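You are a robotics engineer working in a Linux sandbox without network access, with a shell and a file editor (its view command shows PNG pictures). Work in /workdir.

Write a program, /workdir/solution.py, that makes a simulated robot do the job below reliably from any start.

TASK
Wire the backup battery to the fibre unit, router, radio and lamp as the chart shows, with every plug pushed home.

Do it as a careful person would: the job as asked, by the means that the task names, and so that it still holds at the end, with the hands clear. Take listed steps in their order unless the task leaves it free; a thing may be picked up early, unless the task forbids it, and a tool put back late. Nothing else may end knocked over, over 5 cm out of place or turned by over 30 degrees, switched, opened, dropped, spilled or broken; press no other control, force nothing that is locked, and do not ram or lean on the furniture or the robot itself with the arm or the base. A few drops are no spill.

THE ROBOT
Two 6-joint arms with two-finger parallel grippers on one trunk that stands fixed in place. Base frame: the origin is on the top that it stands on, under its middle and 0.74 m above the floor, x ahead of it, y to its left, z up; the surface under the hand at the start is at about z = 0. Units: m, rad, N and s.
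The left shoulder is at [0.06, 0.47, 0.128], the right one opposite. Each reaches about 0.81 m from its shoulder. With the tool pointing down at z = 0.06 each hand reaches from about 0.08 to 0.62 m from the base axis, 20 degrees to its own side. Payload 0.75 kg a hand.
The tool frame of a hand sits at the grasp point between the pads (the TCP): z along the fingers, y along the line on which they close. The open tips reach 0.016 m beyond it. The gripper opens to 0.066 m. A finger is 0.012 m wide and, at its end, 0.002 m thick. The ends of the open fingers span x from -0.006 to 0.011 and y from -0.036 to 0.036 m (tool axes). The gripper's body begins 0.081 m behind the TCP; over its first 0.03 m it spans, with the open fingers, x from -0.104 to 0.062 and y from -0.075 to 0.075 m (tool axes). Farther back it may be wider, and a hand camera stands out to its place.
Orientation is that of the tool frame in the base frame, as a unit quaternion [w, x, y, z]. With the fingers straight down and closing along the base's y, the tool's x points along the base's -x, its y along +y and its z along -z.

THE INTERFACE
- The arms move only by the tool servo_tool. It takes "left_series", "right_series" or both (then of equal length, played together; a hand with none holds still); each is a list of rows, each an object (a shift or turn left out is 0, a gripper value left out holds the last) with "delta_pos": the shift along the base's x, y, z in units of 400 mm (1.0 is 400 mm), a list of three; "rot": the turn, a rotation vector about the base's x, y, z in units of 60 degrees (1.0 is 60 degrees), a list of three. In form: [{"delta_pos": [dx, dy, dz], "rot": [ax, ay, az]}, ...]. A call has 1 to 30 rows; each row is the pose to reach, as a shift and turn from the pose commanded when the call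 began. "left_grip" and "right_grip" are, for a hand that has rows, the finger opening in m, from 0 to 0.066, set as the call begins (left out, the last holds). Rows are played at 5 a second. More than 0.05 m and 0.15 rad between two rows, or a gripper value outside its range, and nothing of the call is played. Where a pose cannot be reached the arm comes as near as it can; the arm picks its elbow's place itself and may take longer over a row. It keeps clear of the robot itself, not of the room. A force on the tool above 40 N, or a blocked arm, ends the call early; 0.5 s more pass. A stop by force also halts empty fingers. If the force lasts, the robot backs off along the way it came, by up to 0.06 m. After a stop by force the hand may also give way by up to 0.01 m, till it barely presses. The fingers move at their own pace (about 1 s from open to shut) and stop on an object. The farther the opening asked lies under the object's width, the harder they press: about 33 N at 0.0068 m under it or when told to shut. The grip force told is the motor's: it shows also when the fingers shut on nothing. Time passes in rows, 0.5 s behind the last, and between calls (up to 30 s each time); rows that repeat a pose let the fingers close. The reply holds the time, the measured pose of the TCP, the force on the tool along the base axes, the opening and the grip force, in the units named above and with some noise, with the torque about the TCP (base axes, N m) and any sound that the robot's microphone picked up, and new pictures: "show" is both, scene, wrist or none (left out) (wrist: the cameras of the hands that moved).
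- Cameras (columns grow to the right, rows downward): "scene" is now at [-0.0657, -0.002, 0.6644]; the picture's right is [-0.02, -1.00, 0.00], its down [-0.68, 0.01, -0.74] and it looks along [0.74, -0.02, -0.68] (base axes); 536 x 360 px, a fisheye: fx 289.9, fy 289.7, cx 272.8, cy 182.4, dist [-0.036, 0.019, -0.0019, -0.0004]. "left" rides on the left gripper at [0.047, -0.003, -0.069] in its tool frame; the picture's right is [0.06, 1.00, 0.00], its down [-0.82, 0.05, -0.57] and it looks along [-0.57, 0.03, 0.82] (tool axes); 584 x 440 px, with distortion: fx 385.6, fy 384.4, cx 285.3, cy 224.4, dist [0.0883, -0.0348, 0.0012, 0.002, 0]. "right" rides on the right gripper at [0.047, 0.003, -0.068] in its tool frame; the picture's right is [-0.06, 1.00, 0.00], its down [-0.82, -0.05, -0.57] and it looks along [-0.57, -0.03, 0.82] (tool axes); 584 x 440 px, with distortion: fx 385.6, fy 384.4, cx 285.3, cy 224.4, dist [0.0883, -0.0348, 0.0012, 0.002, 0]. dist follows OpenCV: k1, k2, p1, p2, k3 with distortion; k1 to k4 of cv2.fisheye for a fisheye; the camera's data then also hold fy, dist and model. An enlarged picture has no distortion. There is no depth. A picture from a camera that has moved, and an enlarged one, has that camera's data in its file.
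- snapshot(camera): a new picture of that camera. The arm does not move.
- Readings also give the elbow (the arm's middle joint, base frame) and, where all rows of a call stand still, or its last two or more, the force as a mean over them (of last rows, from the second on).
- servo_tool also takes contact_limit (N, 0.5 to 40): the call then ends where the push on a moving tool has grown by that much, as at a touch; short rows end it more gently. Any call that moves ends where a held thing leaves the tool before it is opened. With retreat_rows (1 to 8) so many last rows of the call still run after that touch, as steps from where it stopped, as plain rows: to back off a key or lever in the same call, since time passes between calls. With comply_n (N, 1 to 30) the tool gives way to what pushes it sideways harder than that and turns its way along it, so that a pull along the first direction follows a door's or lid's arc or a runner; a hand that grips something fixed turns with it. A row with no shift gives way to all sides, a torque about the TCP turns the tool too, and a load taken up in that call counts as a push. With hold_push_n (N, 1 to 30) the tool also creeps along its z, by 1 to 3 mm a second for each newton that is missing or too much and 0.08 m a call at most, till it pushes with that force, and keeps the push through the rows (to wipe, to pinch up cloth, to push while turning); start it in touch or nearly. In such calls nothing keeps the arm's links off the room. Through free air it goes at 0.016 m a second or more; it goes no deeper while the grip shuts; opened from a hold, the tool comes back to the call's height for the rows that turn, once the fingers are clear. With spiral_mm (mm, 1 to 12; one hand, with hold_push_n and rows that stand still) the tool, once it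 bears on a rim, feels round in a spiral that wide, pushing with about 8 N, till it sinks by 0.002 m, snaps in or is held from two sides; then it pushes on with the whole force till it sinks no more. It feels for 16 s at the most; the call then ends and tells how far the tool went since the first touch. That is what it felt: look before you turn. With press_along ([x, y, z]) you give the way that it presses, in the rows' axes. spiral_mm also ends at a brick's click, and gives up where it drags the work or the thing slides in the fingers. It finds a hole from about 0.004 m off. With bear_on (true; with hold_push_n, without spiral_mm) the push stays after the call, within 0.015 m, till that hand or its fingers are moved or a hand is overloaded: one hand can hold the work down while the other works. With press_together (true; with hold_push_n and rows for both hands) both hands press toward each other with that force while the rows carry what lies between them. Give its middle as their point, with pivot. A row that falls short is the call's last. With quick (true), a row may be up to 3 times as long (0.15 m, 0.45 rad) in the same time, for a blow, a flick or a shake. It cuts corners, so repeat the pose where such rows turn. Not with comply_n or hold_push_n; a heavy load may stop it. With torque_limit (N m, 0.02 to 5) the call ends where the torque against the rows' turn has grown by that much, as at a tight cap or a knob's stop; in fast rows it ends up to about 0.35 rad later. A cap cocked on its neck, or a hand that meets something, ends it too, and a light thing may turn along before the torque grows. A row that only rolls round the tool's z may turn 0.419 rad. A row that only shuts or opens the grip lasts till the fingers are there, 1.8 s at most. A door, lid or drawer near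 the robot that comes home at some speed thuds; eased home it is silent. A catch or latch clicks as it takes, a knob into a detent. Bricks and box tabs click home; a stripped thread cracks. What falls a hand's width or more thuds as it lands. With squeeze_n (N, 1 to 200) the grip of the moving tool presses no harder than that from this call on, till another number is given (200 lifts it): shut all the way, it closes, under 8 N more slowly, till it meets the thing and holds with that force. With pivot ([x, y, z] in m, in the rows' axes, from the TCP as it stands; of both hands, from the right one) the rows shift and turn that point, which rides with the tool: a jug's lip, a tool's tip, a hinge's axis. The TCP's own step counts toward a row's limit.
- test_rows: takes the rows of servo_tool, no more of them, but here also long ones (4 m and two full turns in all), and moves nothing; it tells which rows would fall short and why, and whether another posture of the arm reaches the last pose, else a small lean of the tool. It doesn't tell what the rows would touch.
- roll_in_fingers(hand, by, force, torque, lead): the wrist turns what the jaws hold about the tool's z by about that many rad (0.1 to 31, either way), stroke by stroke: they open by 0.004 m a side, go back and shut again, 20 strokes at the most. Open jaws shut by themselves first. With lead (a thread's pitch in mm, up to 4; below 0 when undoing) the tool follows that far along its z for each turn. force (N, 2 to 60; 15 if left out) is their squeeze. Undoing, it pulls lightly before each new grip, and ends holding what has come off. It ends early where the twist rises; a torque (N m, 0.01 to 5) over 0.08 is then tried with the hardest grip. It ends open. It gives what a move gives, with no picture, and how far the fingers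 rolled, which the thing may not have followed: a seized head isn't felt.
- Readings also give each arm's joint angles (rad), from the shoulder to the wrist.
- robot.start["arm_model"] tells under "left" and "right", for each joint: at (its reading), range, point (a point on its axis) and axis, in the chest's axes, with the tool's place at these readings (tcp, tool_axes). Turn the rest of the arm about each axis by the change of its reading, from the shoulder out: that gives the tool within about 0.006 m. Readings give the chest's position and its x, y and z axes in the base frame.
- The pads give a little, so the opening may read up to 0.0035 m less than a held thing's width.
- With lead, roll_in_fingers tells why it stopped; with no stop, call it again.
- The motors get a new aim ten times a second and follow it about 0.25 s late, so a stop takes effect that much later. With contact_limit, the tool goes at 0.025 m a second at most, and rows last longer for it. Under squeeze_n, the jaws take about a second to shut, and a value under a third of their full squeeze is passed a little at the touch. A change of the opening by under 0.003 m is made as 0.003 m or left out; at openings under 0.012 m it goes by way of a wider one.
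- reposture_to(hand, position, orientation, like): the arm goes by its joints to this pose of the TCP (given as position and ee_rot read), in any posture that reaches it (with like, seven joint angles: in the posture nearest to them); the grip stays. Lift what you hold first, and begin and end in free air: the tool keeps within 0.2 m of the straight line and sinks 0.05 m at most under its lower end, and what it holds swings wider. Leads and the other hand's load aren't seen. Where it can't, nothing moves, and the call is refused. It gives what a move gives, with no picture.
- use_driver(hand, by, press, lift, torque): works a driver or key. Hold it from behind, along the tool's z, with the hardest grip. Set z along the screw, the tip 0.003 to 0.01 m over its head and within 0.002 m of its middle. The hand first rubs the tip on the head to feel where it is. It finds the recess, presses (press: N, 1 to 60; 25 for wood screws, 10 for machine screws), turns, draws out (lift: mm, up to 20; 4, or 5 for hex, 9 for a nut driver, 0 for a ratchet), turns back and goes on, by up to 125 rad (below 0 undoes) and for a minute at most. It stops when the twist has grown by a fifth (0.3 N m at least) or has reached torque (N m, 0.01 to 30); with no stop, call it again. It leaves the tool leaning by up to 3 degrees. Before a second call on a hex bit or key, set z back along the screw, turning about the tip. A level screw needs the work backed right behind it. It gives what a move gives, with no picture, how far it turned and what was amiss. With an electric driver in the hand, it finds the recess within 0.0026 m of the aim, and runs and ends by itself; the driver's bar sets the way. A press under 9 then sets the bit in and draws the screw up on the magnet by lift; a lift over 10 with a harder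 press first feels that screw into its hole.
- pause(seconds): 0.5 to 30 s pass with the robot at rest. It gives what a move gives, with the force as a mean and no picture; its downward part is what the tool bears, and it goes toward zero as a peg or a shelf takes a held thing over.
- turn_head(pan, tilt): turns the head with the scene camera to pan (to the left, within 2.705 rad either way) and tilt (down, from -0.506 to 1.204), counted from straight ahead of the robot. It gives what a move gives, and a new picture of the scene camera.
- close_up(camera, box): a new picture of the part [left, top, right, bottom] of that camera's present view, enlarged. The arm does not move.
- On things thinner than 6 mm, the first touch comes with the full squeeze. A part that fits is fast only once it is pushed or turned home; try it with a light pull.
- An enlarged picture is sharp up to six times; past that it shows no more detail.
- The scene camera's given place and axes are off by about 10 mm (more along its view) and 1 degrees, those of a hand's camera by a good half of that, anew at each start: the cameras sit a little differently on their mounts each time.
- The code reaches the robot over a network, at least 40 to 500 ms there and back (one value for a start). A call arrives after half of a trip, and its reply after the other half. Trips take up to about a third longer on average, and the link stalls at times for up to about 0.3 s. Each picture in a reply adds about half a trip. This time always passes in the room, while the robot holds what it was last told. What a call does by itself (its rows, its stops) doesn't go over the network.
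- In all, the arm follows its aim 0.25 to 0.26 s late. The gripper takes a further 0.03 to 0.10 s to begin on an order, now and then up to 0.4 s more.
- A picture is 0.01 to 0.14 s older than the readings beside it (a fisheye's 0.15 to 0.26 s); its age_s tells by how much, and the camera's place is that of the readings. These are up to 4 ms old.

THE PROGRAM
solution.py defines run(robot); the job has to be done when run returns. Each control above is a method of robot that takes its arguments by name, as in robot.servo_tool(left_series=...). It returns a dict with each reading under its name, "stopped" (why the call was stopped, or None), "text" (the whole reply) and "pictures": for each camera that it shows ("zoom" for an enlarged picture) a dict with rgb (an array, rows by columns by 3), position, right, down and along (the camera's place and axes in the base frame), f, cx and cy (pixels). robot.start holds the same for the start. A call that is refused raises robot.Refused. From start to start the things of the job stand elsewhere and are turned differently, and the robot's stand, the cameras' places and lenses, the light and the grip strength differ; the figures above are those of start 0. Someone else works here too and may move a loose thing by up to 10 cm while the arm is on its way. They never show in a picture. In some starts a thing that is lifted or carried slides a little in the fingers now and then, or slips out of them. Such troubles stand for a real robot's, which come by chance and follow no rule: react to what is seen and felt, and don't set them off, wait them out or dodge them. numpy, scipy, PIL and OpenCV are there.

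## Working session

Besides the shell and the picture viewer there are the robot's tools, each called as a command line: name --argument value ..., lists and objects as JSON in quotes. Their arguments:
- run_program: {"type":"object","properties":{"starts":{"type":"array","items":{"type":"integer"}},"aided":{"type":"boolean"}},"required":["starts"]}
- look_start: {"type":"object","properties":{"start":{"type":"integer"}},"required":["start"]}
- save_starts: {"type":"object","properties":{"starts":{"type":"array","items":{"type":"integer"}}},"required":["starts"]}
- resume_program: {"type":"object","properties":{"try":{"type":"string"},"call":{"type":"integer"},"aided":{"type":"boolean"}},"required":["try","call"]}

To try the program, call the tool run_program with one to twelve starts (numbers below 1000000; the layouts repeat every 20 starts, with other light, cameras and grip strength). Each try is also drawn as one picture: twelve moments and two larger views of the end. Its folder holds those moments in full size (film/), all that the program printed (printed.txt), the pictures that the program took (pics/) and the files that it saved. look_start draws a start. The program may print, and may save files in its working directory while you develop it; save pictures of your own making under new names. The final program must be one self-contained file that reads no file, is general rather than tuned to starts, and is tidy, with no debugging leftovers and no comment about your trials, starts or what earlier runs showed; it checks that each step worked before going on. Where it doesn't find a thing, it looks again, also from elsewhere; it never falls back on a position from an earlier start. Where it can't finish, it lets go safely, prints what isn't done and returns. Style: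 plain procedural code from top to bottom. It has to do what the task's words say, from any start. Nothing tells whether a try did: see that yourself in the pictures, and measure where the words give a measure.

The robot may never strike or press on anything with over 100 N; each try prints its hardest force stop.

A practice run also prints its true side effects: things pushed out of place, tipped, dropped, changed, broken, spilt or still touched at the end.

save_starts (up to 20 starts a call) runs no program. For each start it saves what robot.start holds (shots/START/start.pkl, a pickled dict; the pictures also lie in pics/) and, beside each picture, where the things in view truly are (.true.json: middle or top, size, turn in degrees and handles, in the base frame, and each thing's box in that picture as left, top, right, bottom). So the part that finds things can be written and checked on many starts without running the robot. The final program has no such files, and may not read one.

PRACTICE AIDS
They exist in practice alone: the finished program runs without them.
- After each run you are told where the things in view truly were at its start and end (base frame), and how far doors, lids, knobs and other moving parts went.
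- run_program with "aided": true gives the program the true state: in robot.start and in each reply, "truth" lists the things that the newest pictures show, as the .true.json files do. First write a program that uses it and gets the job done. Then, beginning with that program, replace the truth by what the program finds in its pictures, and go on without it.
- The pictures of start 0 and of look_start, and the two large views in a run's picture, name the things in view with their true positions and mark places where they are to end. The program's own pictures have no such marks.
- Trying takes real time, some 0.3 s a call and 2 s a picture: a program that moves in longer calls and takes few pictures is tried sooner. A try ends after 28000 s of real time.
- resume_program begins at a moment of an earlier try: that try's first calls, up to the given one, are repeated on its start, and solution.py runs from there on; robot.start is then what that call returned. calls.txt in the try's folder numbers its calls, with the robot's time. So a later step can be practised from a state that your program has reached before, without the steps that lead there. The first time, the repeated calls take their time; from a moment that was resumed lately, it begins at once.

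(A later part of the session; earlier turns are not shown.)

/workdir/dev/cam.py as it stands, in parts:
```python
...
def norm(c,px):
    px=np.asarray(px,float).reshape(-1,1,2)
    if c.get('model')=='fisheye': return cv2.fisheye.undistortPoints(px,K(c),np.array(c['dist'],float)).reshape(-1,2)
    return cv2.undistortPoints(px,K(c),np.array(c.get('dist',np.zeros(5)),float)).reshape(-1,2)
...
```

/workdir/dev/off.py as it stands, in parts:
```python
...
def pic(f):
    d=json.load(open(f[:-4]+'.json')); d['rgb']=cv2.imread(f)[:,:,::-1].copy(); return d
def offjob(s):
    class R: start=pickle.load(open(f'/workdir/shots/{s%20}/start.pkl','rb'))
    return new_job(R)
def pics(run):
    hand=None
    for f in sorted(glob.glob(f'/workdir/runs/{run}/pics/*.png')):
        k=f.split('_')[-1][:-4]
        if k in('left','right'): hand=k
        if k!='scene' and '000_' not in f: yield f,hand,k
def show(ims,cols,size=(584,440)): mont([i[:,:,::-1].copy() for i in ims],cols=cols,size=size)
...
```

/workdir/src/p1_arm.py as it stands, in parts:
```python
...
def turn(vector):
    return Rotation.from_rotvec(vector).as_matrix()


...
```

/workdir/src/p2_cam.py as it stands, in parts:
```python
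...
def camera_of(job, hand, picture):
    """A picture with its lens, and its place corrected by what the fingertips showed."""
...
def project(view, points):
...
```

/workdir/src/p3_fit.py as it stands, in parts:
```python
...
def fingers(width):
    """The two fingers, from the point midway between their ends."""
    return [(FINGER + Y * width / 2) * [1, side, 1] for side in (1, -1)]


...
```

```bash
cd /workdir; cat src/p2_cam.py src/p3_fit.py; cat dev/b.sh dev/off.py dev/t1.py dev/d1.py
```

```text
# ---------------------------------------------------------------- the hand cameras

def camera_of(job, hand, picture):
    """A picture with its lens, and its place corrected by what the fingertips showed."""
    left, _, right = np.linalg.svd(np.c_[picture['right'], picture['down'], picture['along']])
    axes = left @ right
    tool_axes = axes @ job.mount[hand].axes.T
    place = np.array(picture['position'])
    return SimpleNamespace(
        rgb=np.ascontiguousarray(picture['rgb']), axes=axes, place=place + tool_axes @ job.mount[hand].error,
        tool=(place - tool_axes @ job.mount[hand].place, tool_axes),
        focal=np.array([picture['f'], picture.get('fy', picture['f'])]),
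        centre=np.array([picture['cx'], picture['cy']]), bend=picture.get('dist'))


def project(view, points):
    local = (np.asarray(points) - view.place) @ view.axes
    flat = local[..., :2] / np.maximum(local[..., 2:], 1e-3)
    if view.bend is not None:
        k1, k2, p1, p2, k3 = view.bend
        x, y = flat[..., 0], flat[..., 1]
        square = np.minimum(x * x + y * y, 1.5)
        gain = 1 + square * (k1 + square * (k2 + square * k3))
        flat = np.stack([x * gain + 2 * p1 * x * y + p2 * (square + 2 * x * x),
                         y * gain + 2 * p2 * x * y + p1 * (square + 2 * y * y)], -1)
    return flat * view.focal + view.centre


def sample(image, pixels, border=0):
    pixels = np.asarray(pixels, np.float32)
    return cv2.remap(image, pixels[..., 0], pixels[..., 1], cv2.INTER_LINEAR, borderValue=border)


def snapshot(job, hand):
    return camera_of(job, hand, job.robot.snapshot(camera=hand)['pictures'][hand])


def close_up(job, hand, points):
    """An enlarged picture that holds these points, or None where they are out of view."""
    whole = SimpleNamespace(**vars(job.lens[hand]))
    place, axes = tool_pose(job, hand)
    whole.place, whole.axes = place + axes @ (job.mount[hand].place + job.mount[hand].error), axes @ job.mount[hand].axes
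    size = np.array(whole.rgb.shape[1::-1], float)
    pixels = project(whole, points)
    middle = (pixels.min(0) + pixels.max(0)) / 2
    if np.any(middle < 0) or np.any(middle > size):
        return None
    half = size / 2 * np.clip((np.ptp(pixels, axis=0) / size).max(), 0.18, 0.9)
    middle = np.clip(middle, half, size - half)
    box = np.clip(np.r_[middle - half, middle + half], 0, np.r_[size, size])
    return camera_of(job, hand, job.robot.close_up(camera=hand, box=box.tolist())['pictures']['zoom'])


def aim_camera(job, hand, place, target, yaw=0.0):
    """The tool pose that puts the camera at a place, looking at a target."""
    mount = job.mount[hand]
    axes = hand_axes(yaw, -35)
    along, wanted = axes @ mount.axes[:, 2], unit(np.subtract(target, place))
    axes = turn(unit(np.cross(along, wanted)) * np.arccos(along @ wanted)) @ axes
    return place - axes @ mount.place, axes


def new_job(robot):
    job = SimpleNamespace(robot=robot, reading=robot.start, aim={}, way={}, trim={}, mount={}, lens={}, clicked=False)
    for hand in HANDS:
        picture = robot.start['pictures'][hand]
        place, axes = tool_pose(job, hand)
        left, _, right = np.linalg.svd(np.c_[picture['right'], picture['down'], picture['along']])
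        job.mount[hand] = SimpleNamespace(place=axes.T @ (picture['position'] - place), axes=axes.T @ left @ right,
                                          error=np.zeros(3))
        job.lens[hand] = camera_of(job, hand, picture)
        job.way[hand], job.trim[hand] = np.zeros(6), np.zeros(6)
    return job


# ---------------------------------------------------------------- fitting shapes to edges

def hull_of(view, corners):
    pixels = project(view, corners).astype(np.float32)
    return pixels, cv2.convexHull(pixels, returnPoints=False)[:, 0]


def outline(view, parts, place, axes, spacing):
    """Points on the outlines of convex parts, and for each the way (in pixels) in which the picture darkens."""
    points, normals, hulls = [], [], []
    for corners, sign, solid in parts:
        corners = place + corners @ axes.T
        pixels, ring = hull_of(view, corners)
        ring = np.r_[ring, ring[0]]
        sides = np.diff(pixels[ring], axis=0)
        lengths = np.linalg.norm(sides, axis=1)
        marks = np.r_[0, np.cumsum(lengths)]
        along = np.arange(spacing / 2, marks[-1], spacing)
        side = np.searchsorted(marks, along) - 1
        share = ((along - marks[side]) / lengths[side])[:, None]
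        found = corners[ring[side]] * (1 - share) + corners[ring[side + 1]] * share
        shown = np.ones(len(found), bool)
        for hull in hulls:
            shown &= [cv2.pointPolygonTest(hull, tuple(pixel), True) < -2 for pixel in project(view, found)]
        points.append(found[shown])
        normals.append((sign * sides[side, ::-1] * [1, -1] / lengths[side, None])[shown])
        if solid:
            hulls.append(pixels[ring[:-1]])
    return np.concatenate(points), np.concatenate(normals)


def usable(view, points, visible):
    pixels = project(view, points)
    inside = np.all((pixels > 3) & (pixels < np.array(view.rgb.shape[1::-1]) - 4), axis=1)
    return inside & visible(points) if visible else inside


def slide_shape(view, shade, parts, place, axes, reach, contrast, depths=(0.0,), visible=None):
    """Try the shape at all shifts across the line of sight; gives the best place and the share of edges met."""
    sight = unit(place - view.place)
    best = (-1.0, place)
    for depth in depths:
        moved = place + depth * sight
        scale = view.focal[0] / ((moved - view.place) @ view.axes[:, 2])
        stride = max(1.5, reach * scale / 22)
        points, normals = outline(view, parts, moved, axes, 9.0)
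        shown = visible(points) if visible else np.ones(len(points), bool)
        if shown.sum() < 8:
            continue
        pixels, normals = project(view, points[shown]), normals[shown] * (1 + stride)
        steps = np.arange(-reach * scale, reach * scale + stride, stride)
        shifts = np.stack(np.meshgrid(steps, steps), -1).reshape(-1, 1, 2)
        drop = sample(shade, shifts + pixels - normals, np.nan) - sample(shade, shifts + pixels + normals, np.nan)
        scores = np.clip(np.nan_to_num(drop) / contrast, -0.3, 1).mean(1)
        if scores.max() > best[0]:
            best = (scores.max(), moved + view.axes[:, :2] @ shifts[scores.argmax(), 0] / scale)
    return best[1], best[0]


def find_edges(shade, pixels, normals, reach):
    """How far along each normal the strongest drop lies, and how strong it is."""
    steps = np.arange(-reach - 1.5, reach + 1.6, 0.5)
    profile = sample(shade, pixels[:, None] + steps[:, None] * normals[:, None])
    drop = profile[:, :-4] - profile[:, 4:]
    peak = (drop * (1 - 0.4 * (steps[2:-2] / reach) ** 2))[:, 1:-1].argmax(1) + 1
    before, at, after = (drop[np.arange(len(drop)), peak + k] for k in (-1, 0, 1))
    fine = np.clip(0.25 * (after - before) / np.maximum(2 * at - before - after, 1e-3), -0.5, 0.5)
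    return steps[peak + 2] + fine, at


def fit_shape(view, shade, parts, place, axes, spread, contrast, visible=None, reaches=(10, 7, 4, 3, 2, 2)):
    """Lay the outlines on the picture's edges; spread is how far place and turn may be off, in the shape's axes."""
    change, share = np.zeros(6), 0.0
    spread = np.array(spread, float)
    moved, turned = place, axes
    for reach in reaches:
        points, normals = outline(view, parts, moved, turned, 3.0)
        shown = usable(view, points, visible)
        if shown.sum() < 20:
            return SimpleNamespace(place=place, axes=axes, share=0.0)
        points, normals = points[shown], normals[shown]
        pixels = project(view, points)
        gaps, strength = find_edges(shade, pixels, normals, reach)
        motions = [np.tile(axis, (len(points), 1)) for axis in axes.T] + [np.cross(axis, points - moved) for axis in axes.T]
        slopes = np.transpose([((project(view, points + 1e-5 * motion) - pixels) * normals).sum(1) / 1e-5
                               for motion in motions])
        trust = np.clip(strength / contrast - 0.3, 0, 1)
        step = np.zeros(6)
        for width in (2.0, 1.0, 0.6, 0.5):
            weights = trust * np.maximum(0, 1 - ((gaps - slopes @ step) / (0.6 + width * reach)) ** 2) ** 2
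            step = np.linalg.solve(slopes.T * weights @ slopes + np.diag(spread ** -2),
                                   slopes.T @ (weights * gaps) - change / spread ** 2)
        change += step
        moved, turned = place + axes @ change[:3], axes @ turn(change[3:])
        share = np.mean((trust > 0.1) & (np.abs(gaps - slopes @ step) < 1.5))
    return SimpleNamespace(place=moved, axes=turned, share=share)


def shade_of(view, mix):
    return cv2.GaussianBlur(view.rgb.astype(np.float32) @ np.array(mix, np.float32), (0, 0), 1.0)


# ---------------------------------------------------------------- the fingers

FINGER_END = 0.016
FINGER = np.array([[-0.006, 0, 0], [0.006, 0, 0], [-0.006, 0.0018, 0], [0.006, 0.0018, 0],
                   [-0.0125, 0, -0.04], [0.025, 0, -0.04], [-0.0125, 0.016, -0.04], [0.025, 0.016, -0.04]])


def fingers(width):
    """The two fingers, from the point midway between their ends."""
    return [(FINGER + Y * width / 2) * [1, side, 1] for side in (1, -1)]


def calibrate_camera(job, hand, view):
    """Find the open fingertips against the table, and from them where the camera sits on the hand."""
    place, axes = view.tool
    ends = place + axes[:, 2] * FINGER_END
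    parts = [(corners, 1, False) for corners in fingers(opening(job, hand))]
    shade = shade_of(view, (-1, 0, 1))

    def near_ends(points):
        return (points - ends) @ axes[:, 2] > -0.028

    guess, _ = slide_shape(view, shade, parts, ends, axes, 0.018, 30, np.arange(-0.016, 0.017, 0.002), near_ends)
    shift = guess - ends
    ends = guess
    fit = fit_shape(view, shade, parts, ends, axes, [0.003] * 3 + [0.002] * 3, 12, near_ends)
    if fit.share > 0.6:
        job.mount[hand].error = job.mount[hand].error - axes.T @ (shift + fit.place - guess)
    return fit.share > 0.6


#!/bin/bash
cd /workdir; cat src/p*.py "${@/#/dev/}" > solution.py
import glob,json,pickle,sys,numpy as np,cv2
exec(''.join(open(f).read() for f in sorted(glob.glob('/workdir/src/p*.py'))))
np.set_printoptions(precision=3,suppress=True,linewidth=200)
sys.path.insert(0,'/workdir/dev')
from mont import mont
def pic(f):
    d=json.load(open(f[:-4]+'.json')); d['rgb']=cv2.imread(f)[:,:,::-1].copy(); return d
def offjob(s):
    class R: start=pickle.load(open(f'/workdir/shots/{s%20}/start.pkl','rb'))
    return new_job(R)
def pics(run):
    hand=None
    for f in sorted(glob.glob(f'/workdir/runs/{run}/pics/*.png')):
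        k=f.split('_')[-1][:-4]
        if k in('left','right'): hand=k
        if k!='scene' and '000_' not in f: yield f,hand,k
def show(ims,cols,size=(584,440)): mont([i[:,:,::-1].copy() for i in ims],cols=cols,size=size)
def draw(im,view,parts,place,axes,col=(0,255,0),visible=None,k=1):
    pts,n=outline(view,parts,place,axes,4.0)
    if visible: pts=pts[visible(pts)]
    for u in project(view,pts): cv2.circle(im,tuple((np.round(((u+0.5)*k-0.5)*16)).astype(int)),12,col,-1,cv2.LINE_AA,4)
    return im
exec(open('/workdir/dev/off.py').read())
from scipy.optimize import least_squares
D=[]
for s in range(10):
    job=offjob(s); seen=set()
    for f,hand,k in pics(f'019_start{s}'):
        if k=='zoom' and hand not in seen:
            seen.add(hand); D.append((s,hand,camera_of(job,hand,pic(f)),job))
def shape(p): return np.array([[-0.006,0,0],[p[0],0,0],[-0.006,p[1],0],[p[0],p[1],0],[p[2],0,-0.04],[p[3],0,-0.04],[p[2],p[4],-0.04],[p[3],p[4],-0.04]])
ims=[]
for s,hand,v,job in D:
    ok=calibrate_camera(job,hand,v); e=job.mount[hand].error; print(s,hand,ok,e*1000)
    place,axes=v.tool
    ims.append(draw(v.rgb.copy(),v,[(c,1,False) for c in fingers(0.066)],place+axes@(Z*0.016-e),axes))
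show(ims[:6],3)
import pickle
def keep(name,view,**kw):
    d=dict(vars(view)); d.update(kw); d['name']=name; KEPT.append(d)
KEPT=[]
def run(robot):
    job=new_job(robot)
    truth={}
    orig=robot.snapshot
    def snap(hand):
        r=robot.snapshot(camera=hand)
        for t in r.get('truth',[]):
            if 'plug' in t['name']: truth[(t['name'],t['centre'][1]>0)]=t
        return camera_of(job,hand,r['pictures'][hand])
    for hand in HANDS: take_command(job,hand,np.array([0.40,0.38*SIDE[hand],0.26]),hand_axes(180))
    for hand in HANDS:
        s=SIDE[hand]
        for y,yt in ((0.38,0.40),(0.23,0.23),(0.12,0.05)):
            p=aim_camera(job,hand,np.array([0.47,y*s,0.32]),[0.46,yt*s,0],10*s)
            assert reachable(hand,*p),(hand,y,inverse(hand,*p))
            move(job,hand,p); keep('survey',snap(hand),hand=hand)
            if y==0.23:
                place,axes=tool_pose(job,hand)
                keep('tips',close_up(job,hand,place+np.array([[x,y,0.016] for x in(-0.015,0.015) for y in (-0.042,0.042)])@axes.T),hand=hand,op=opening(job,hand))
        for c,t in (((0.47,0.17,0.20),(0.31,0.05,0.04)),((0.49,0.28,0.20),(0.31,0.28,0.04))):
            p=aim_camera(job,hand,np.array(c)*[1,s,1],np.array(t)*[1,s,1],15*s)
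            assert reachable(hand,*p),(hand,c,inverse(hand,*p))
            move(job,hand,p); keep('face',snap(hand),hand=hand)
        p=aim_camera(job,hand,np.array([0.49,0.30*s,0.25]),(0.12,0.0,0.27),40*s)
        if reachable(hand,*p): move(job,hand,p); keep('chart',snap(hand),hand=hand)
        else: print('chart',inverse(hand,*p),np.linalg.norm(wrist_offset(hand,*p)))
        for (n,left),t in list(truth.items()):
            if left!=(hand=='left'): continue
            c=np.array(t['centre']); axes=hand_axes(t['yaw']+90,15)
            if not reachable(hand,c+Z*0.07,axes): axes=hand_axes(t['yaw']-90,15)
            p=c+Z*(0.07 if c[0]>0.42 else 0.09)
            if not reachable(hand,p,axes): continue
            move(job,hand,(p*[1,1,0]+Z*0.17,axes),grip=0.036); settle(job,hand,p,axes)
            keep('plug',close_up(job,hand,c+0.04*np.r_[np.eye(3)[:2],-np.eye(3)[:2]]),hand=hand,truth=t,err=tool_pose(job,hand)[0]-p)
            move(job,hand,(p*[1,1,0]+Z*0.17,axes))
        move(job,hand,(np.array([0.40,0.38*s,0.26]),hand_axes(60*s)),grip=0.066)
    pickle.dump((KEPT,truth,job.mount),open('kept.pkl','wb'))
    print([np.round(k['err']*1000,1).tolist() for k in KEPT if 'err' in k])
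```

```bash
cd /workdir; python3 dev/t1.py; cat dev/mont.py; ls runs/019_start0/pics | head -80
```

```text
0 left True [-5.838 -2.013 -6.118]
0 right False [0. 0. 0.]
1 left True [-11.504  -2.181   6.674]
2 left False [0. 0. 0.]
2 right False [0. 0. 0.]
3 left False [0. 0. 0.]
3 right False [0. 0. 0.]
4 left True [ 0.213 -0.888 -4.94 ]
5 left True [-14.569   3.04    6.386]
6 left True [-5.564  7.132 -0.383]
6 right True [-5.396  0.168 -0.099]
7 left True [-11.913   2.285   6.655]
7 right True [-7.914 -6.714 -1.885]
8 left False [0. 0. 0.]
9 left False [0. 0. 0.]
9 right True [-9.492  3.92   6.07 ]
import cv2,numpy as np,sys
def mont(fs,out='/workdir/view/m.png',cols=3,size=(584,440),rot=None,label=True):
    ims=[]
    for f in fs:
        im=cv2.imread(f) if isinstance(f,str) else f
        if rot is not None: im=cv2.rotate(im,rot)
        s=min(size[0]/im.shape[1],size[1]/im.shape[0])
        im=cv2.resize(im,(int(im.shape[1]*s),int(im.shape[0]*s)),interpolation=cv2.INTER_AREA if s<1 else cv2.INTER_CUBIC)
        c=np.zeros((size[1],size[0],3),np.uint8); c[:im.shape[0],:im.shape[1]]=im
        if label and isinstance(f,str):
            p=f.split('/'); t=(p[-3].split('_')[-1]+' ' if len(p)>2 else '')+p[-1][:-4]
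            cv2.putText(c,t,(3,14),0,0.5,(0,0,0),3); cv2.putText(c,t,(3,14),0,0.5,(0,255,255),1)
        ims.append(c)
    while len(ims)%cols: ims.append(np.zeros_like(ims[0]))
    cv2.imwrite(out,np.vstack([np.hstack(ims[i:i+cols]) for i in range(0,len(ims),cols)]))
if __name__=='__main__':
    a=sys.argv[1:]; cols=3; size=(584,440); out='/workdir/view/m.png'
    while a[0].startswith('-'):
        if a[0]=='-c': cols=int(a[1])
        if a[0]=='-s': size=tuple(map(int,a[1].split('x')))
        if a[0]=='-o': out=a[1]
        a=a[2:]
    mont(a,out,cols,size)
000_left.json
000_left.png
000_right.json
000_right.png
000_scene.json
000_scene.png
006_left.json
006_left.png
009_left.json
009_left.png
010_zoom.json
010_zoom.png
012_left.json
012_left.png
014_left.json
014_left.png
017_left.json
017_left.png
020_left.json
020_left.png
027_zoom.json
027_zoom.png
033_zoom.json
033_zoom.png
042_zoom.json
042_zoom.png
051_zoom.json
051_zoom.png
057_right.json
057_right.png
060_right.json
060_right.png
061_zoom.json
061_zoom.png
063_right.json
063_right.png
065_right.json
065_right.png
068_right.json
068_right.png
071_right.json
071_right.png
075_zoom.json
075_zoom.png
080_zoom.json
080_zoom.png
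085_zoom.json
085_zoom.png
091_zoom.json
091_zoom.png
```

View /workdir/view/m.png

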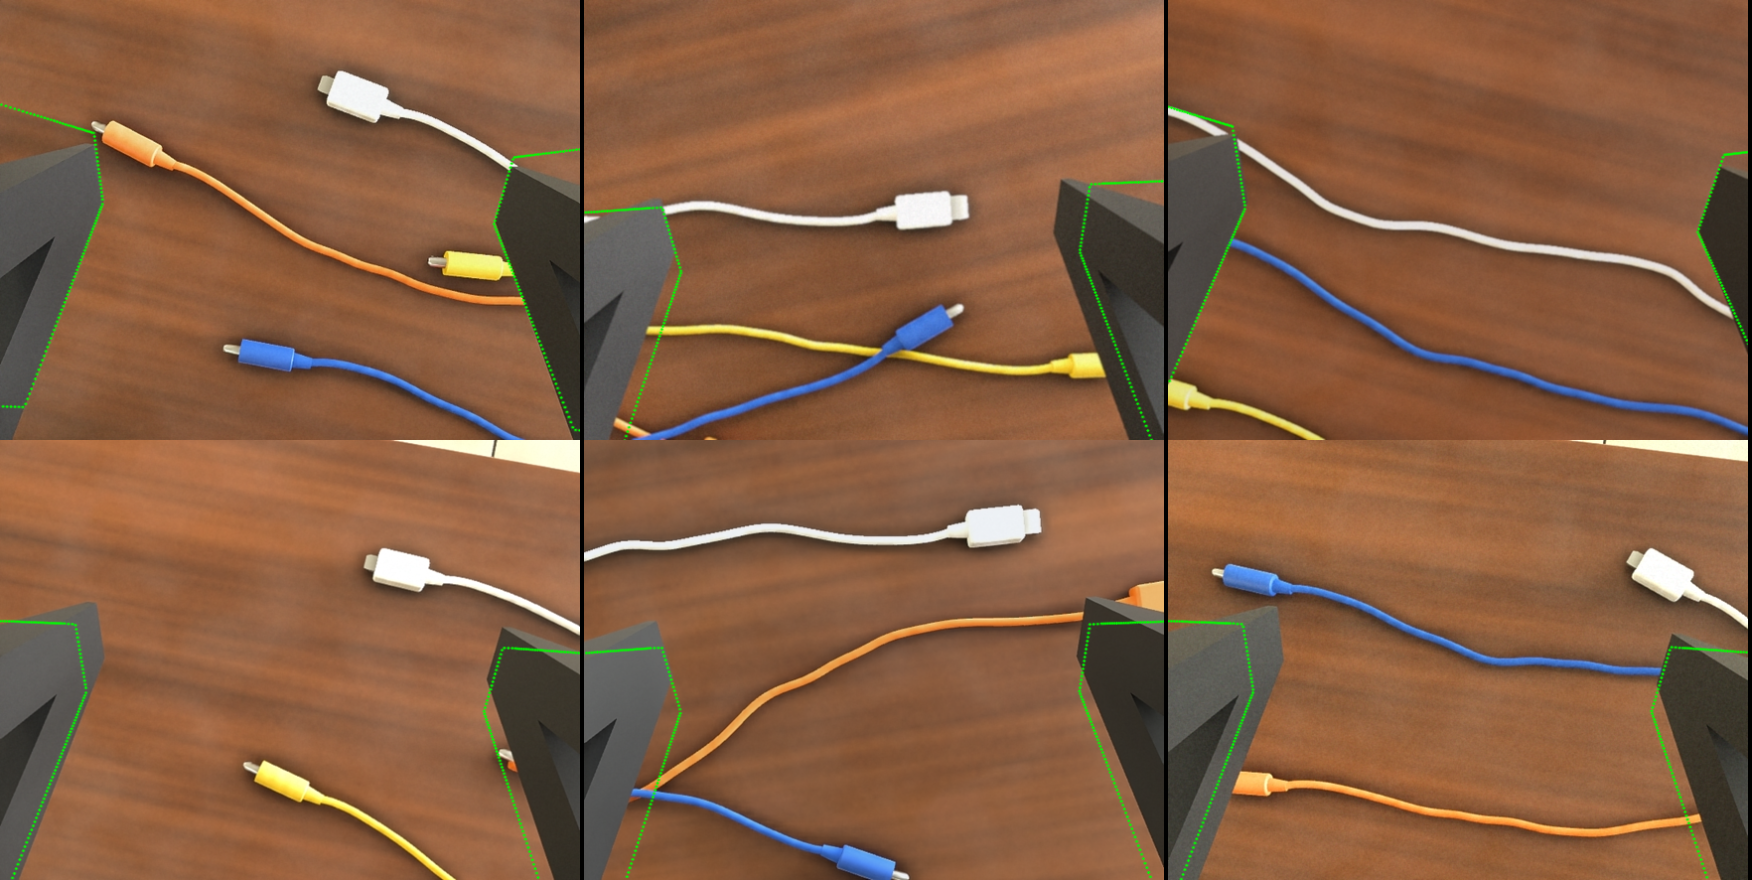

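```bash
cd /workdir; cat > dev/t2.py <<'E'
exec(open('/workdir/dev/off.py').read())
from scipy.optimize import least_squares
D=[]
for s in range(10):
    job=offjob(s); seen=set()
    for f,hand,k in pics(f'019_start{s}'):
        if k=='zoom' and hand not in seen:
            seen.add(hand); D.append((s,hand,camera_of(job,hand,pic(f)),job))
C=[]
for s,hand,v,job in D:
    im=cv2.GaussianBlur(v.rgb.astype(np.float32),(0,0),1.0)
    rb=im[...,0]-im[...,2]; tab=np.median(rb)
    dark=(im.max(2)<135)&(rb<tab*0.5)&(rb>-25)
    n,lab,st,_=cv2.connectedComponentsWithStats(cv2.morphologyEx(dark.astype(np.uint8),cv2.MORPH_OPEN,np.ones((3,3))))
    cs=[]
    for side in (-1,1):
        c=[i for i in range(1,n) if st[i,4]>3000 and ((st[i,0]==0) if side<0 else (st[i,0]+st[i,2]==lab.shape[1]))]
        if not c: continue
        m=(lab==c[0]).astype(np.uint8)
        k=max(cv2.findContours(m,cv2.RETR_EXTERNAL,cv2.CHAIN_APPROX_NONE)[0],key=len)[:,0]
        k=k[(k[:,0]>3)&(k[:,0]<lab.shape[1]-4)&(k[:,1]<lab.shape[0]-4)]
        cs.append((side,k[::4].astype(float)))
    C.append(cs)
def shape(p): return np.array([[-0.006,0,0],[p[0],0,0],[-0.006,p[1],0],[p[0],p[1],0],[p[2],0,-0.04],[p[3],0,-0.04],[p[2],p[4],-0.04],[p[3],p[4],-0.04]])
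def res(x,show_=False):
    out=[]; ims=[]
    sh=shape(x[:5]/1000)
    for i,(s,hand,v,job) in enumerate(D):
        e=x[5+6*i:8+6*i]/1000; r=x[8+6*i:11+6*i]/1000; place,axes=v.tool
        im=v.rgb.copy()
        for side,k in C[i]:
            cor=((sh+Y*0.033)*[1,side,1]+Z*0.016)
            cam=job.mount[hand].place
            cor=(cor-cam-e)@turn(r).T+cam
            px=project(v,place+cor@axes.T); ring=cv2.convexHull(px.astype(np.float32),returnPoints=False)[:,0]
            a=px[ring]; b=np.roll(a,-1,0); nrm=(b-a)[:,::-1]*[1,-1]; nrm/=np.linalg.norm(nrm,axis=1)[:,None]
            d=(((k[:,None]-a)*nrm).sum(2)).max(1)+0.5
            out.append(d)
            cv2.polylines(im,[np.round(a*16).astype(np.int32)],True,(0,255,0),1,cv2.LINE_AA,4)
        out.append(e*1000/4); out.append(r*1000/ROT); ims.append(im)
    if show_: return ims
    return np.concatenate(out)
for ROT in (0.01,10):
    x0=np.r_[6,1.8,-12.5,12.5,16,np.zeros(6*len(D))]
    r=least_squares(res,x0,loss='soft_l1',f_scale=1.0)
    print(ROT,r.x[:5],np.median(abs(r.fun)),r.cost); E=r.x[5:].reshape(-1,6); print(E.mean(0),E.std(0))
print(E)
show(res(r.x,True)[:6],3)
E
python3 dev/t2.py
```

```text
0.01 [  3.199  -2.189 -16.904   9.811  19.506] 0.732350445827096 8840.835720353916
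[-8.198  0.264  2.565  0.     0.    -0.   ] [4.811 2.875 4.962 0.001 0.    0.001]
10 [  3.313  -1.796 -16.275   8.587  23.428] 0.43741660541686045 6980.634107498597
[-7.526 -1.71   1.238 20.941  1.509  6.678] [ 4.462  6.232  5.524 76.63  24.392 29.56 ]
[[ -8.345  -1.425  -1.959   1.786   3.076  -7.265]
 [ -4.403   1.638  -2.287   2.228 -15.905   8.566]
 [-13.016  -1.961  10.849  -5.597  17.102   8.062]
 [ -4.982  -1.417  -1.358  -0.492   6.467   1.487]
 [ -8.741  -0.127   2.28    3.133  -7.132   3.807]
 [ -4.495  -1.536  -3.878 -15.264  -7.215   5.653]
 [  1.299   2.6   -10.048   0.157 -22.851  -5.21 ]
 [ -3.454   0.013  -1.182  -5.195  -9.066  -2.725]
 [-15.593   2.789  11.133   2.967  20.324  -2.288]
 [-10.119 -23.671  -4.342 315.422 -47.932 114.771]
 [ -8.406   0.679   4.323  -0.128  -0.144 -12.606]
 [-14.875   3.051   8.394   9.28   -2.86  -18.684]
 [-10.829  -7.072   2.78    6.585  -4.614  -0.96 ]
 [ -5.893   3.351   2.884 -14.425  52.823 -15.253]
 [ -5.898  -1.754  -1.239   6.666  -9.269  20.497]
 [ -2.665  -2.518   3.454  27.927  51.336   9.002]]
```

View /workdir/view/m.png

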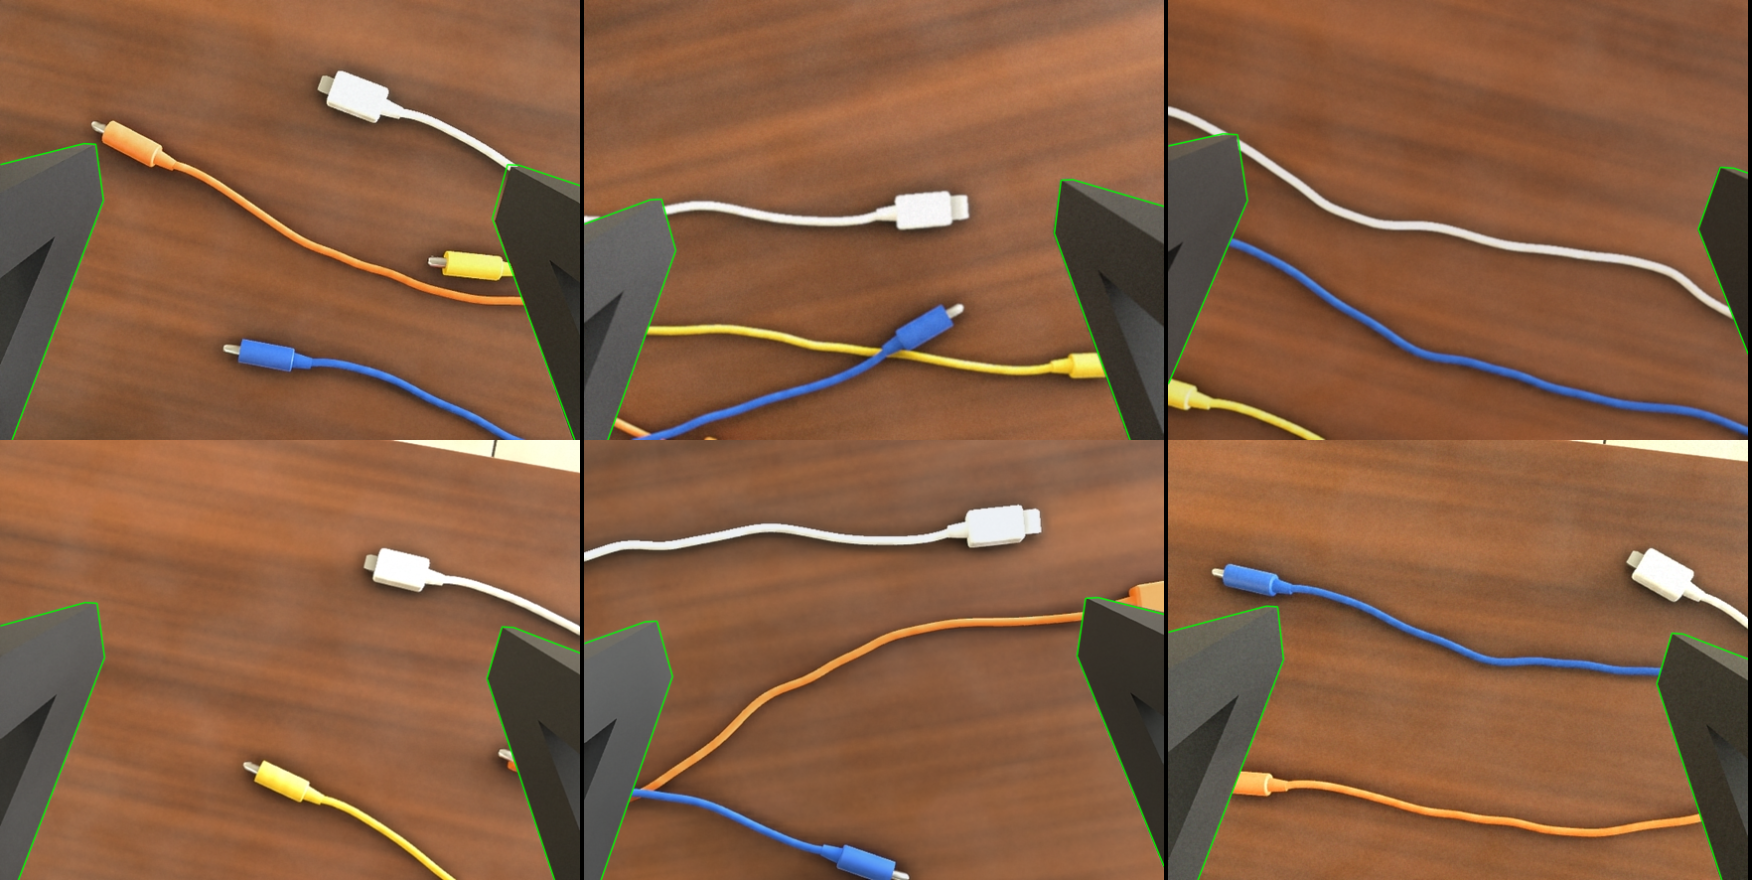

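```bash
cd /workdir; python3 dev/mont.py -c 4 -s 438x330 $(ls runs/019_start0/pics/*zoom.png | sed -n '2,5p;7,10p')
```

```text
(no output)
```

View /workdir/view/m.png

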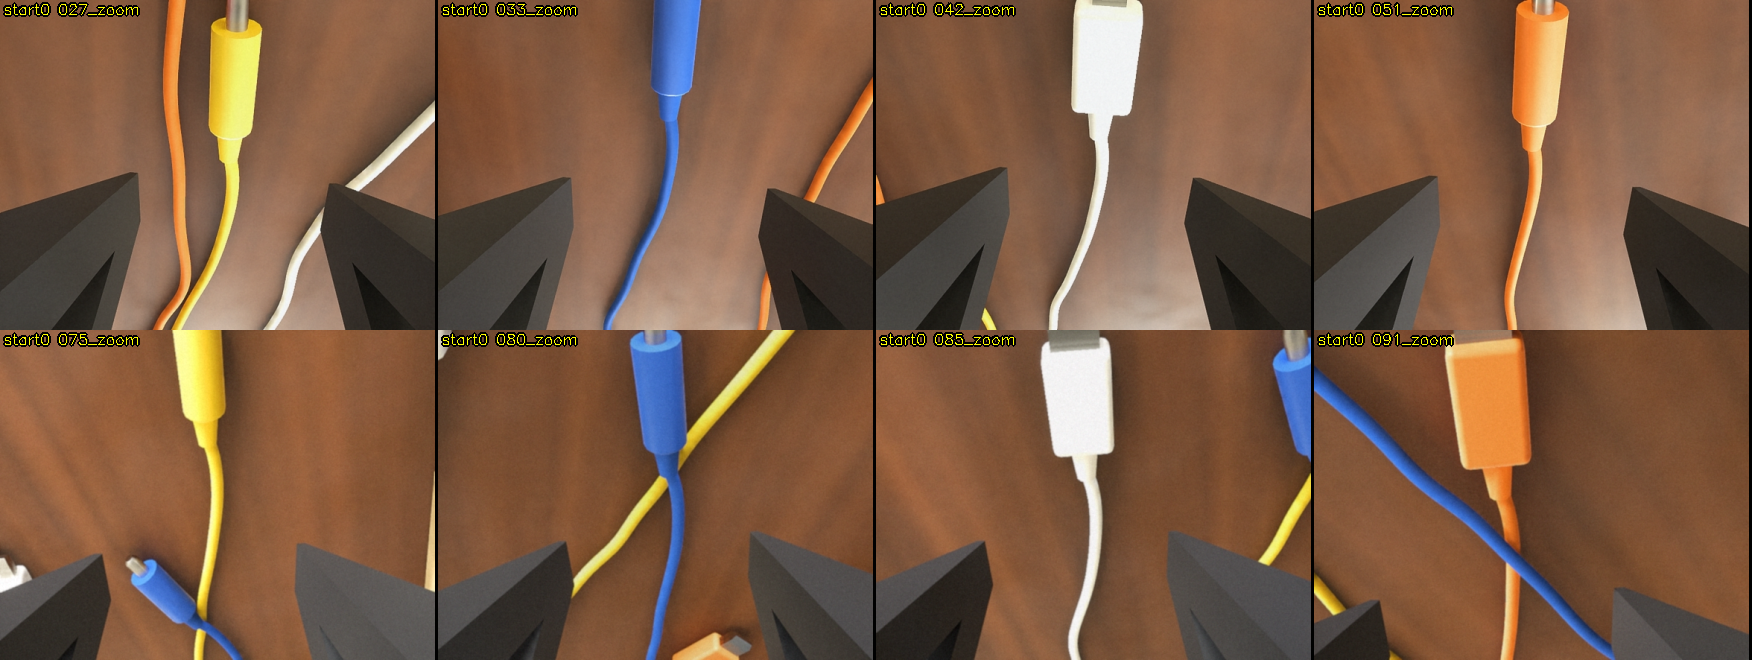

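```bash
cd /workdir; cat > dev/t2.py <<'E'
exec(open('/workdir/dev/off.py').read())
from scipy.optimize import least_squares
D=[];cams={}
for s in range(10):
    job=offjob(s); seen={}
    for f,hand,k in pics(f'019_start{s}'):
        if k=='zoom':
            seen[hand]=seen.get(hand,0)+1
            if seen[hand]>2: continue
            cams.setdefault((s,hand),len(cams))
            D.append((s,hand,camera_of(job,hand,pic(f)),job,0.066 if seen[hand]==1 else 0.036))
C=[]
for s,hand,v,job,op in D:
    im=cv2.GaussianBlur(v.rgb.astype(np.float32),(0,0),1.0)
    rb=im[...,0]-im[...,2]; tab=np.percentile(rb,60)
    dark=(im.max(2)<135)&(rb<tab*0.45)&(rb>-25)
    n,lab,st,_=cv2.connectedComponentsWithStats(cv2.morphologyEx(dark.astype(np.uint8),cv2.MORPH_OPEN,np.ones((3,3))))
    cs=[]
    for side in (-1,1):
        c=[i for i in range(1,n) if st[i,4]>3000 and st[i,2]<300 and ((st[i,0]==0) if side<0 else (st[i,0]+st[i,2]==lab.shape[1]))]
        if not c: continue
        m=(lab==c[0]).astype(np.uint8)
        k=max(cv2.findContours(m,cv2.RETR_EXTERNAL,cv2.CHAIN_APPROX_NONE)[0],key=len)[:,0]
        k=k[(k[:,0]>3)&(k[:,0]<lab.shape[1]-4)&(k[:,1]<lab.shape[0]-4)]
        cs.append((side,k[::5].astype(float)))
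    C.append(cs)
def shape(p): 
    xf,xr,yi,th,bf,br,byi,byo=p
    return np.array([[xf,yi,0],[xr,yi,0],[xf,yi+th,0],[xr,yi+th,0],[bf,byi,-0.04],[br,byi,-0.04],[bf,byo,-0.04],[br,byo,-0.04]])
def res(x,show_=False):
    out=[]; ims=[]
    sh=shape(x[:8]/1000)
    for i,(s,hand,v,job,op) in enumerate(D):
        c=cams[(s,hand)]
        e=x[8+6*c:11+6*c]/1000; r=x[11+6*c:14+6*c]/1000; place,axes=v.tool
        im=v.rgb.copy() if show_ else None
        for side,k in C[i]:
            cor=((sh+Y*op/2)*[1,side,1]+Z*0.016)
            cam=job.mount[hand].place
            cor=(cor-cam-e)@turn(r).T+cam
            px=project(v,place+cor@axes.T); ring=cv2.convexHull(px.astype(np.float32),returnPoints=False)[:,0]
            a=px[ring]; b=np.roll(a,-1,0); nrm=(b-a)[:,::-1]*[1,-1]; nrm/=np.linalg.norm(nrm,axis=1)[:,None]
            d=(((k[:,None]-a)*nrm).sum(2)).max(1)+0.5
            out.append(d)
            if show_: cv2.polylines(im,[np.round(a*16).astype(np.int32)],True,(0,255,0),1,cv2.LINE_AA,4)
        ims.append(im)
    E=x[8:].reshape(-1,6); out.append((E[:,:3]/2).ravel()); out.append((E[:,3:]/4).ravel()); out.append([(x[3]-1.8)*10]); out.append(E.mean(0)*5)
    if show_: return ims
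    return np.concatenate(out)
x0=np.r_[-1.5,8.3,0,1.8,-12.5,14,0,18,np.zeros(6*len(cams))]
r=least_squares(res,x0,loss='soft_l1',f_scale=1.0,max_nfev=30)
r=least_squares(res,r.x,loss='cauchy',f_scale=1.0,max_nfev=30)
print(r.x[:8],np.median(abs(r.fun)),r.cost); E=r.x[8:].reshape(-1,6); print(E.mean(0),E.std(0))
print(E)
show(res(r.x,True)[:6],3)
E
time python3 dev/t2.py
```

```text
[  0.338  10.264   0.054   1.303 -13.353  18.005   3.599  19.328] 0.4211482038877179 2136.0094962645258
[-0.036  1.345 -5.552 -7.065  0.01  -5.358] [ 6.704  5.34  11.954 30.014  6.093 20.396]
[[   1.133   -2.125   -5.775    2.57    10.782   -3.925]
 [   5.131    2.998   -7.05    -4.669  -10.905    2.945]
 [  -5.455   -2.866    6.183    0.451    2.022    9.552]
 [   3.921   -3.317   -5.933   10.947    1.499   11.973]
 [ -17.437   17.649  -46.865 -121.927   -0.032  -79.   ]
 [   5.259   -2.942   -8.136   -7.982    0.356   11.88 ]
 [  12.033    4.051  -14.039   -4.217   -4.053  -12.215]
 [   6.157   -0.859   -5.757   -0.695   -3.475    1.152]
 [  -8.256    2.854    6.42     2.254    3.165   -2.055]
 [   0.662    7.281   -0.065    0.282    1.532   -3.573]
 [   0.215    1.392   -0.391   -4.678   -3.649  -14.377]
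 [  -6.689    2.102    5.407    5.47   -10.462   -1.504]
 [  -1.944   -6.658   -2.024    3.028   -2.052   -7.592]
 [   0.171    0.899   -3.487    6.939   13.333   -4.756]
 [   3.766   -0.476   -6.555    0.289   -0.453    3.678]
 [   0.755    1.539   -0.767   -1.104    2.545    2.095]]
real	0m21.636s
user	0m27.537s
sys	0m0.162s
```

View /workdir/view/m.png

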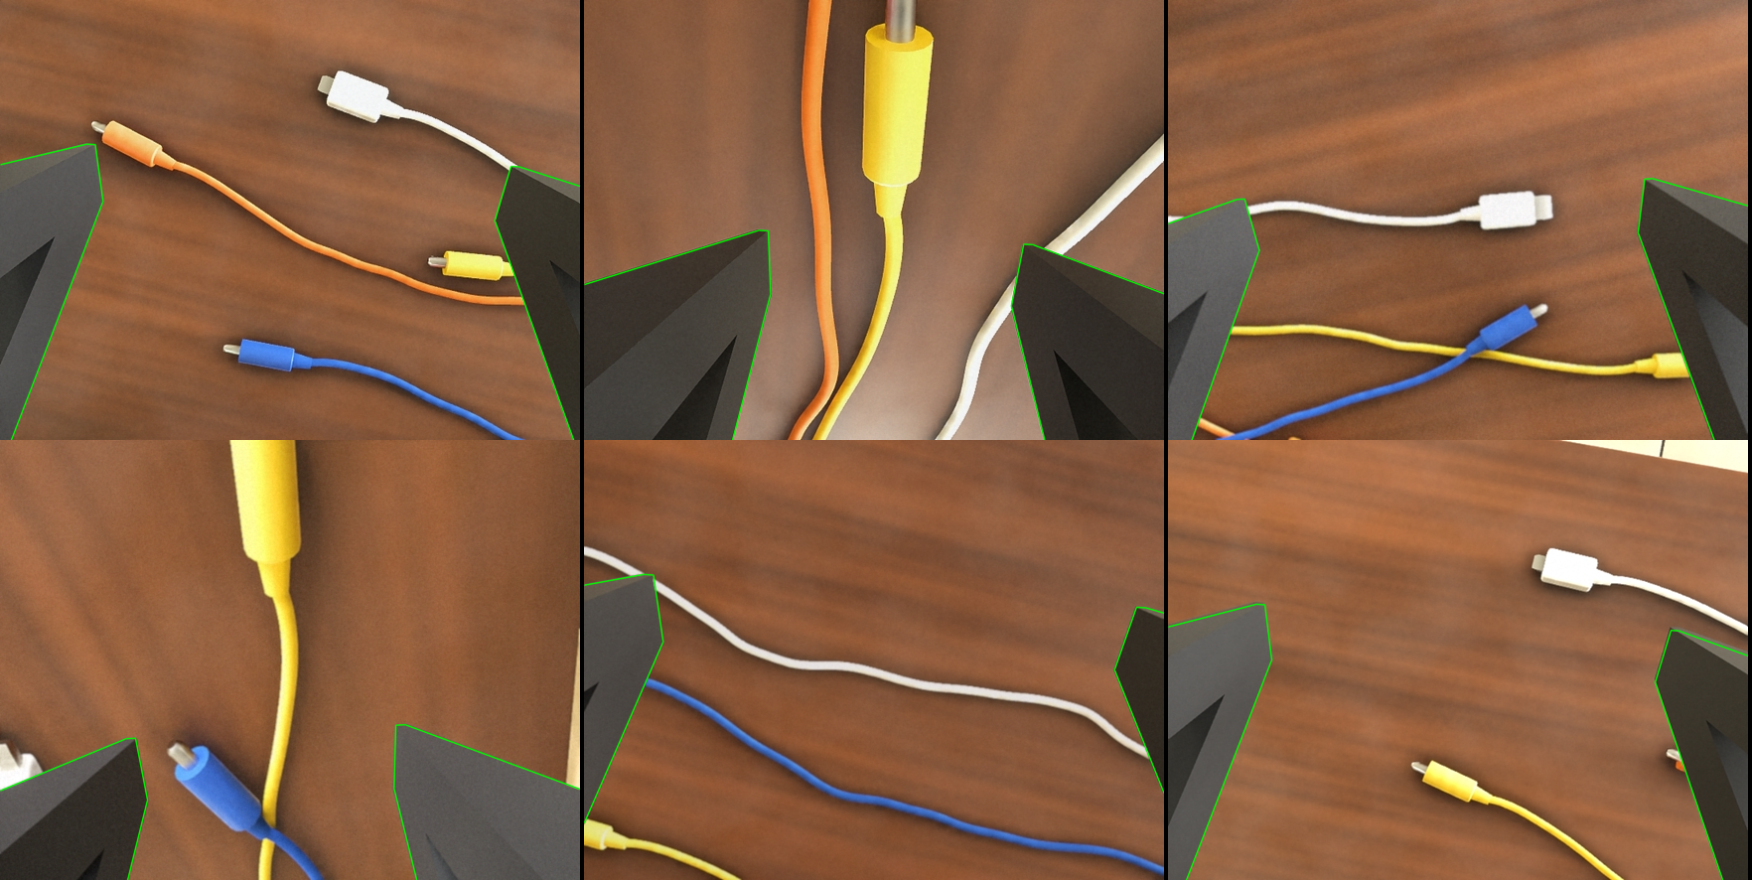

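```bash
cd /workdir; python3 - <<'E'
s=open('src/p3_fit.py').read()
a=s.index("FINGER = np.array"); b=s.index("def fingers(")
s=s[:a]+'''FINGER = np.array([[x, y, 0.0] for x in (-0.001, 0.009) for y in (0.0, 0.0013)]
                  + [[x, y, -0.04] for x in (-0.0147, 0.0167) for y in (0.0036, 0.0193)])


'''+s[b:]
s=s.replace("np.arange(-0.016, 0.017, 0.002), near_ends)","np.arange(-0.024, 0.025, 0.002), near_ends)")
s=s.replace("[0.003] * 3 + [0.002] * 3, 12, near_ends)","[0.003] * 3 + [0.004] * 3, 12, near_ends)")
open('src/p3_fit.py','w').write(s)
E
time python3 dev/t1.py
```

```text
0 left True [-1.214 -2.108 -6.429]
0 right True [ 4.726  2.734 -6.738]
1 left True [-6.955 -2.442  6.132]
2 left True [ 2.272 -1.694 -6.724]
2 right True [-0.58   0.58  -2.249]
3 left True [ 4.031 -3.027 -8.639]
3 right True [ 8.145 -0.24  -5.596]
4 left True [ 5.088 -0.876 -5.616]
5 left True [-9.937  2.994  6.292]
6 left True [-0.729  7.174 -0.489]
6 right True [-0.723  0.403 -0.573]
7 left True [-7.369  2.466  5.713]
7 right True [-3.158 -6.792 -2.065]
8 left True [-2.445  1.282 -4.056]
9 left True [ 2.401 -0.295 -7.109]
9 right True [-4.821  4.035  5.942]
real	0m4.379s
user	0m4.507s
sys	0m0.465s
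```

```bash
cd /workdir; sed -i 's/show(ims\[:6\],3)/show([ims[i] for i in (4,5,6,13,14,15)],3)/' dev/t1.py; python3 dev/t1.py >/dev/null
```

```text
(no output)
```

View /workdir/view/m.png

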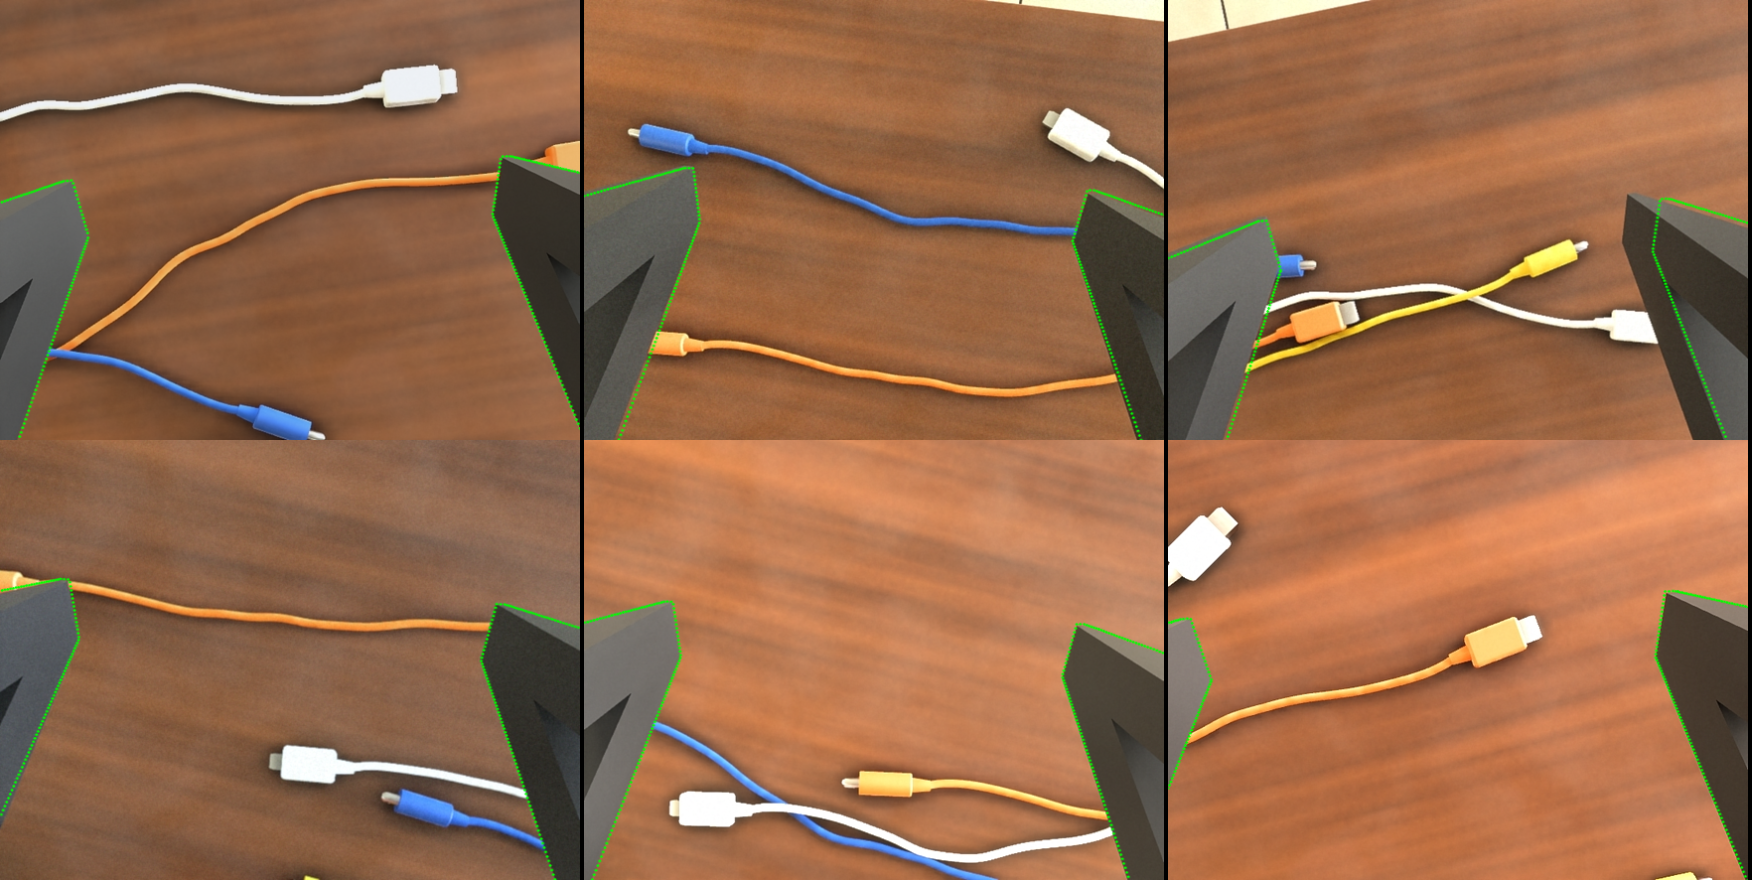

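```bash
cd /workdir; for r in 011 012 013 016; do echo $r $(ls runs/${r}_start0/pics | grep png | tr '\n' ' '); done; tail -12 runs/012_start0/calls.txt | cut -c1-200
```

```text
011 042_right.png 048_right.png 055_right.png 062_right.png 071_right.png 074_right.png 075_zoom.png 077_right.png 078_zoom.png 081_right.png 082_zoom.png 083_zoom.png 085_right.png 086_zoom.png 087_zoom.png
012 089_zoom.png 094_right.png 095_zoom.png 097_right.png 098_zoom.png 100_right.png 101_zoom.png 103_right.png 104_zoom.png
013 106_zoom.png 110_zoom.png 112_zoom.png 114_zoom.png 116_zoom.png 119_zoom.png 121_zoom.png 123_zoom.png 125_zoom.png 128_zoom.png
016 107_zoom.png 110_zoom.png 113_zoom.png 115_zoom.png
77 74.9 s servo_tool
78 75.0 s snapshot
79 75.2 s close_up
80 76.3 s servo_tool
81 76.5 s snapshot
82 76.7 s close_up
83 77.8 s servo_tool
84 77.9 s snapshot
85 78.1 s close_up
86 79.2 s servo_tool
87 79.4 s snapshot
88 79.6 s close_up
```

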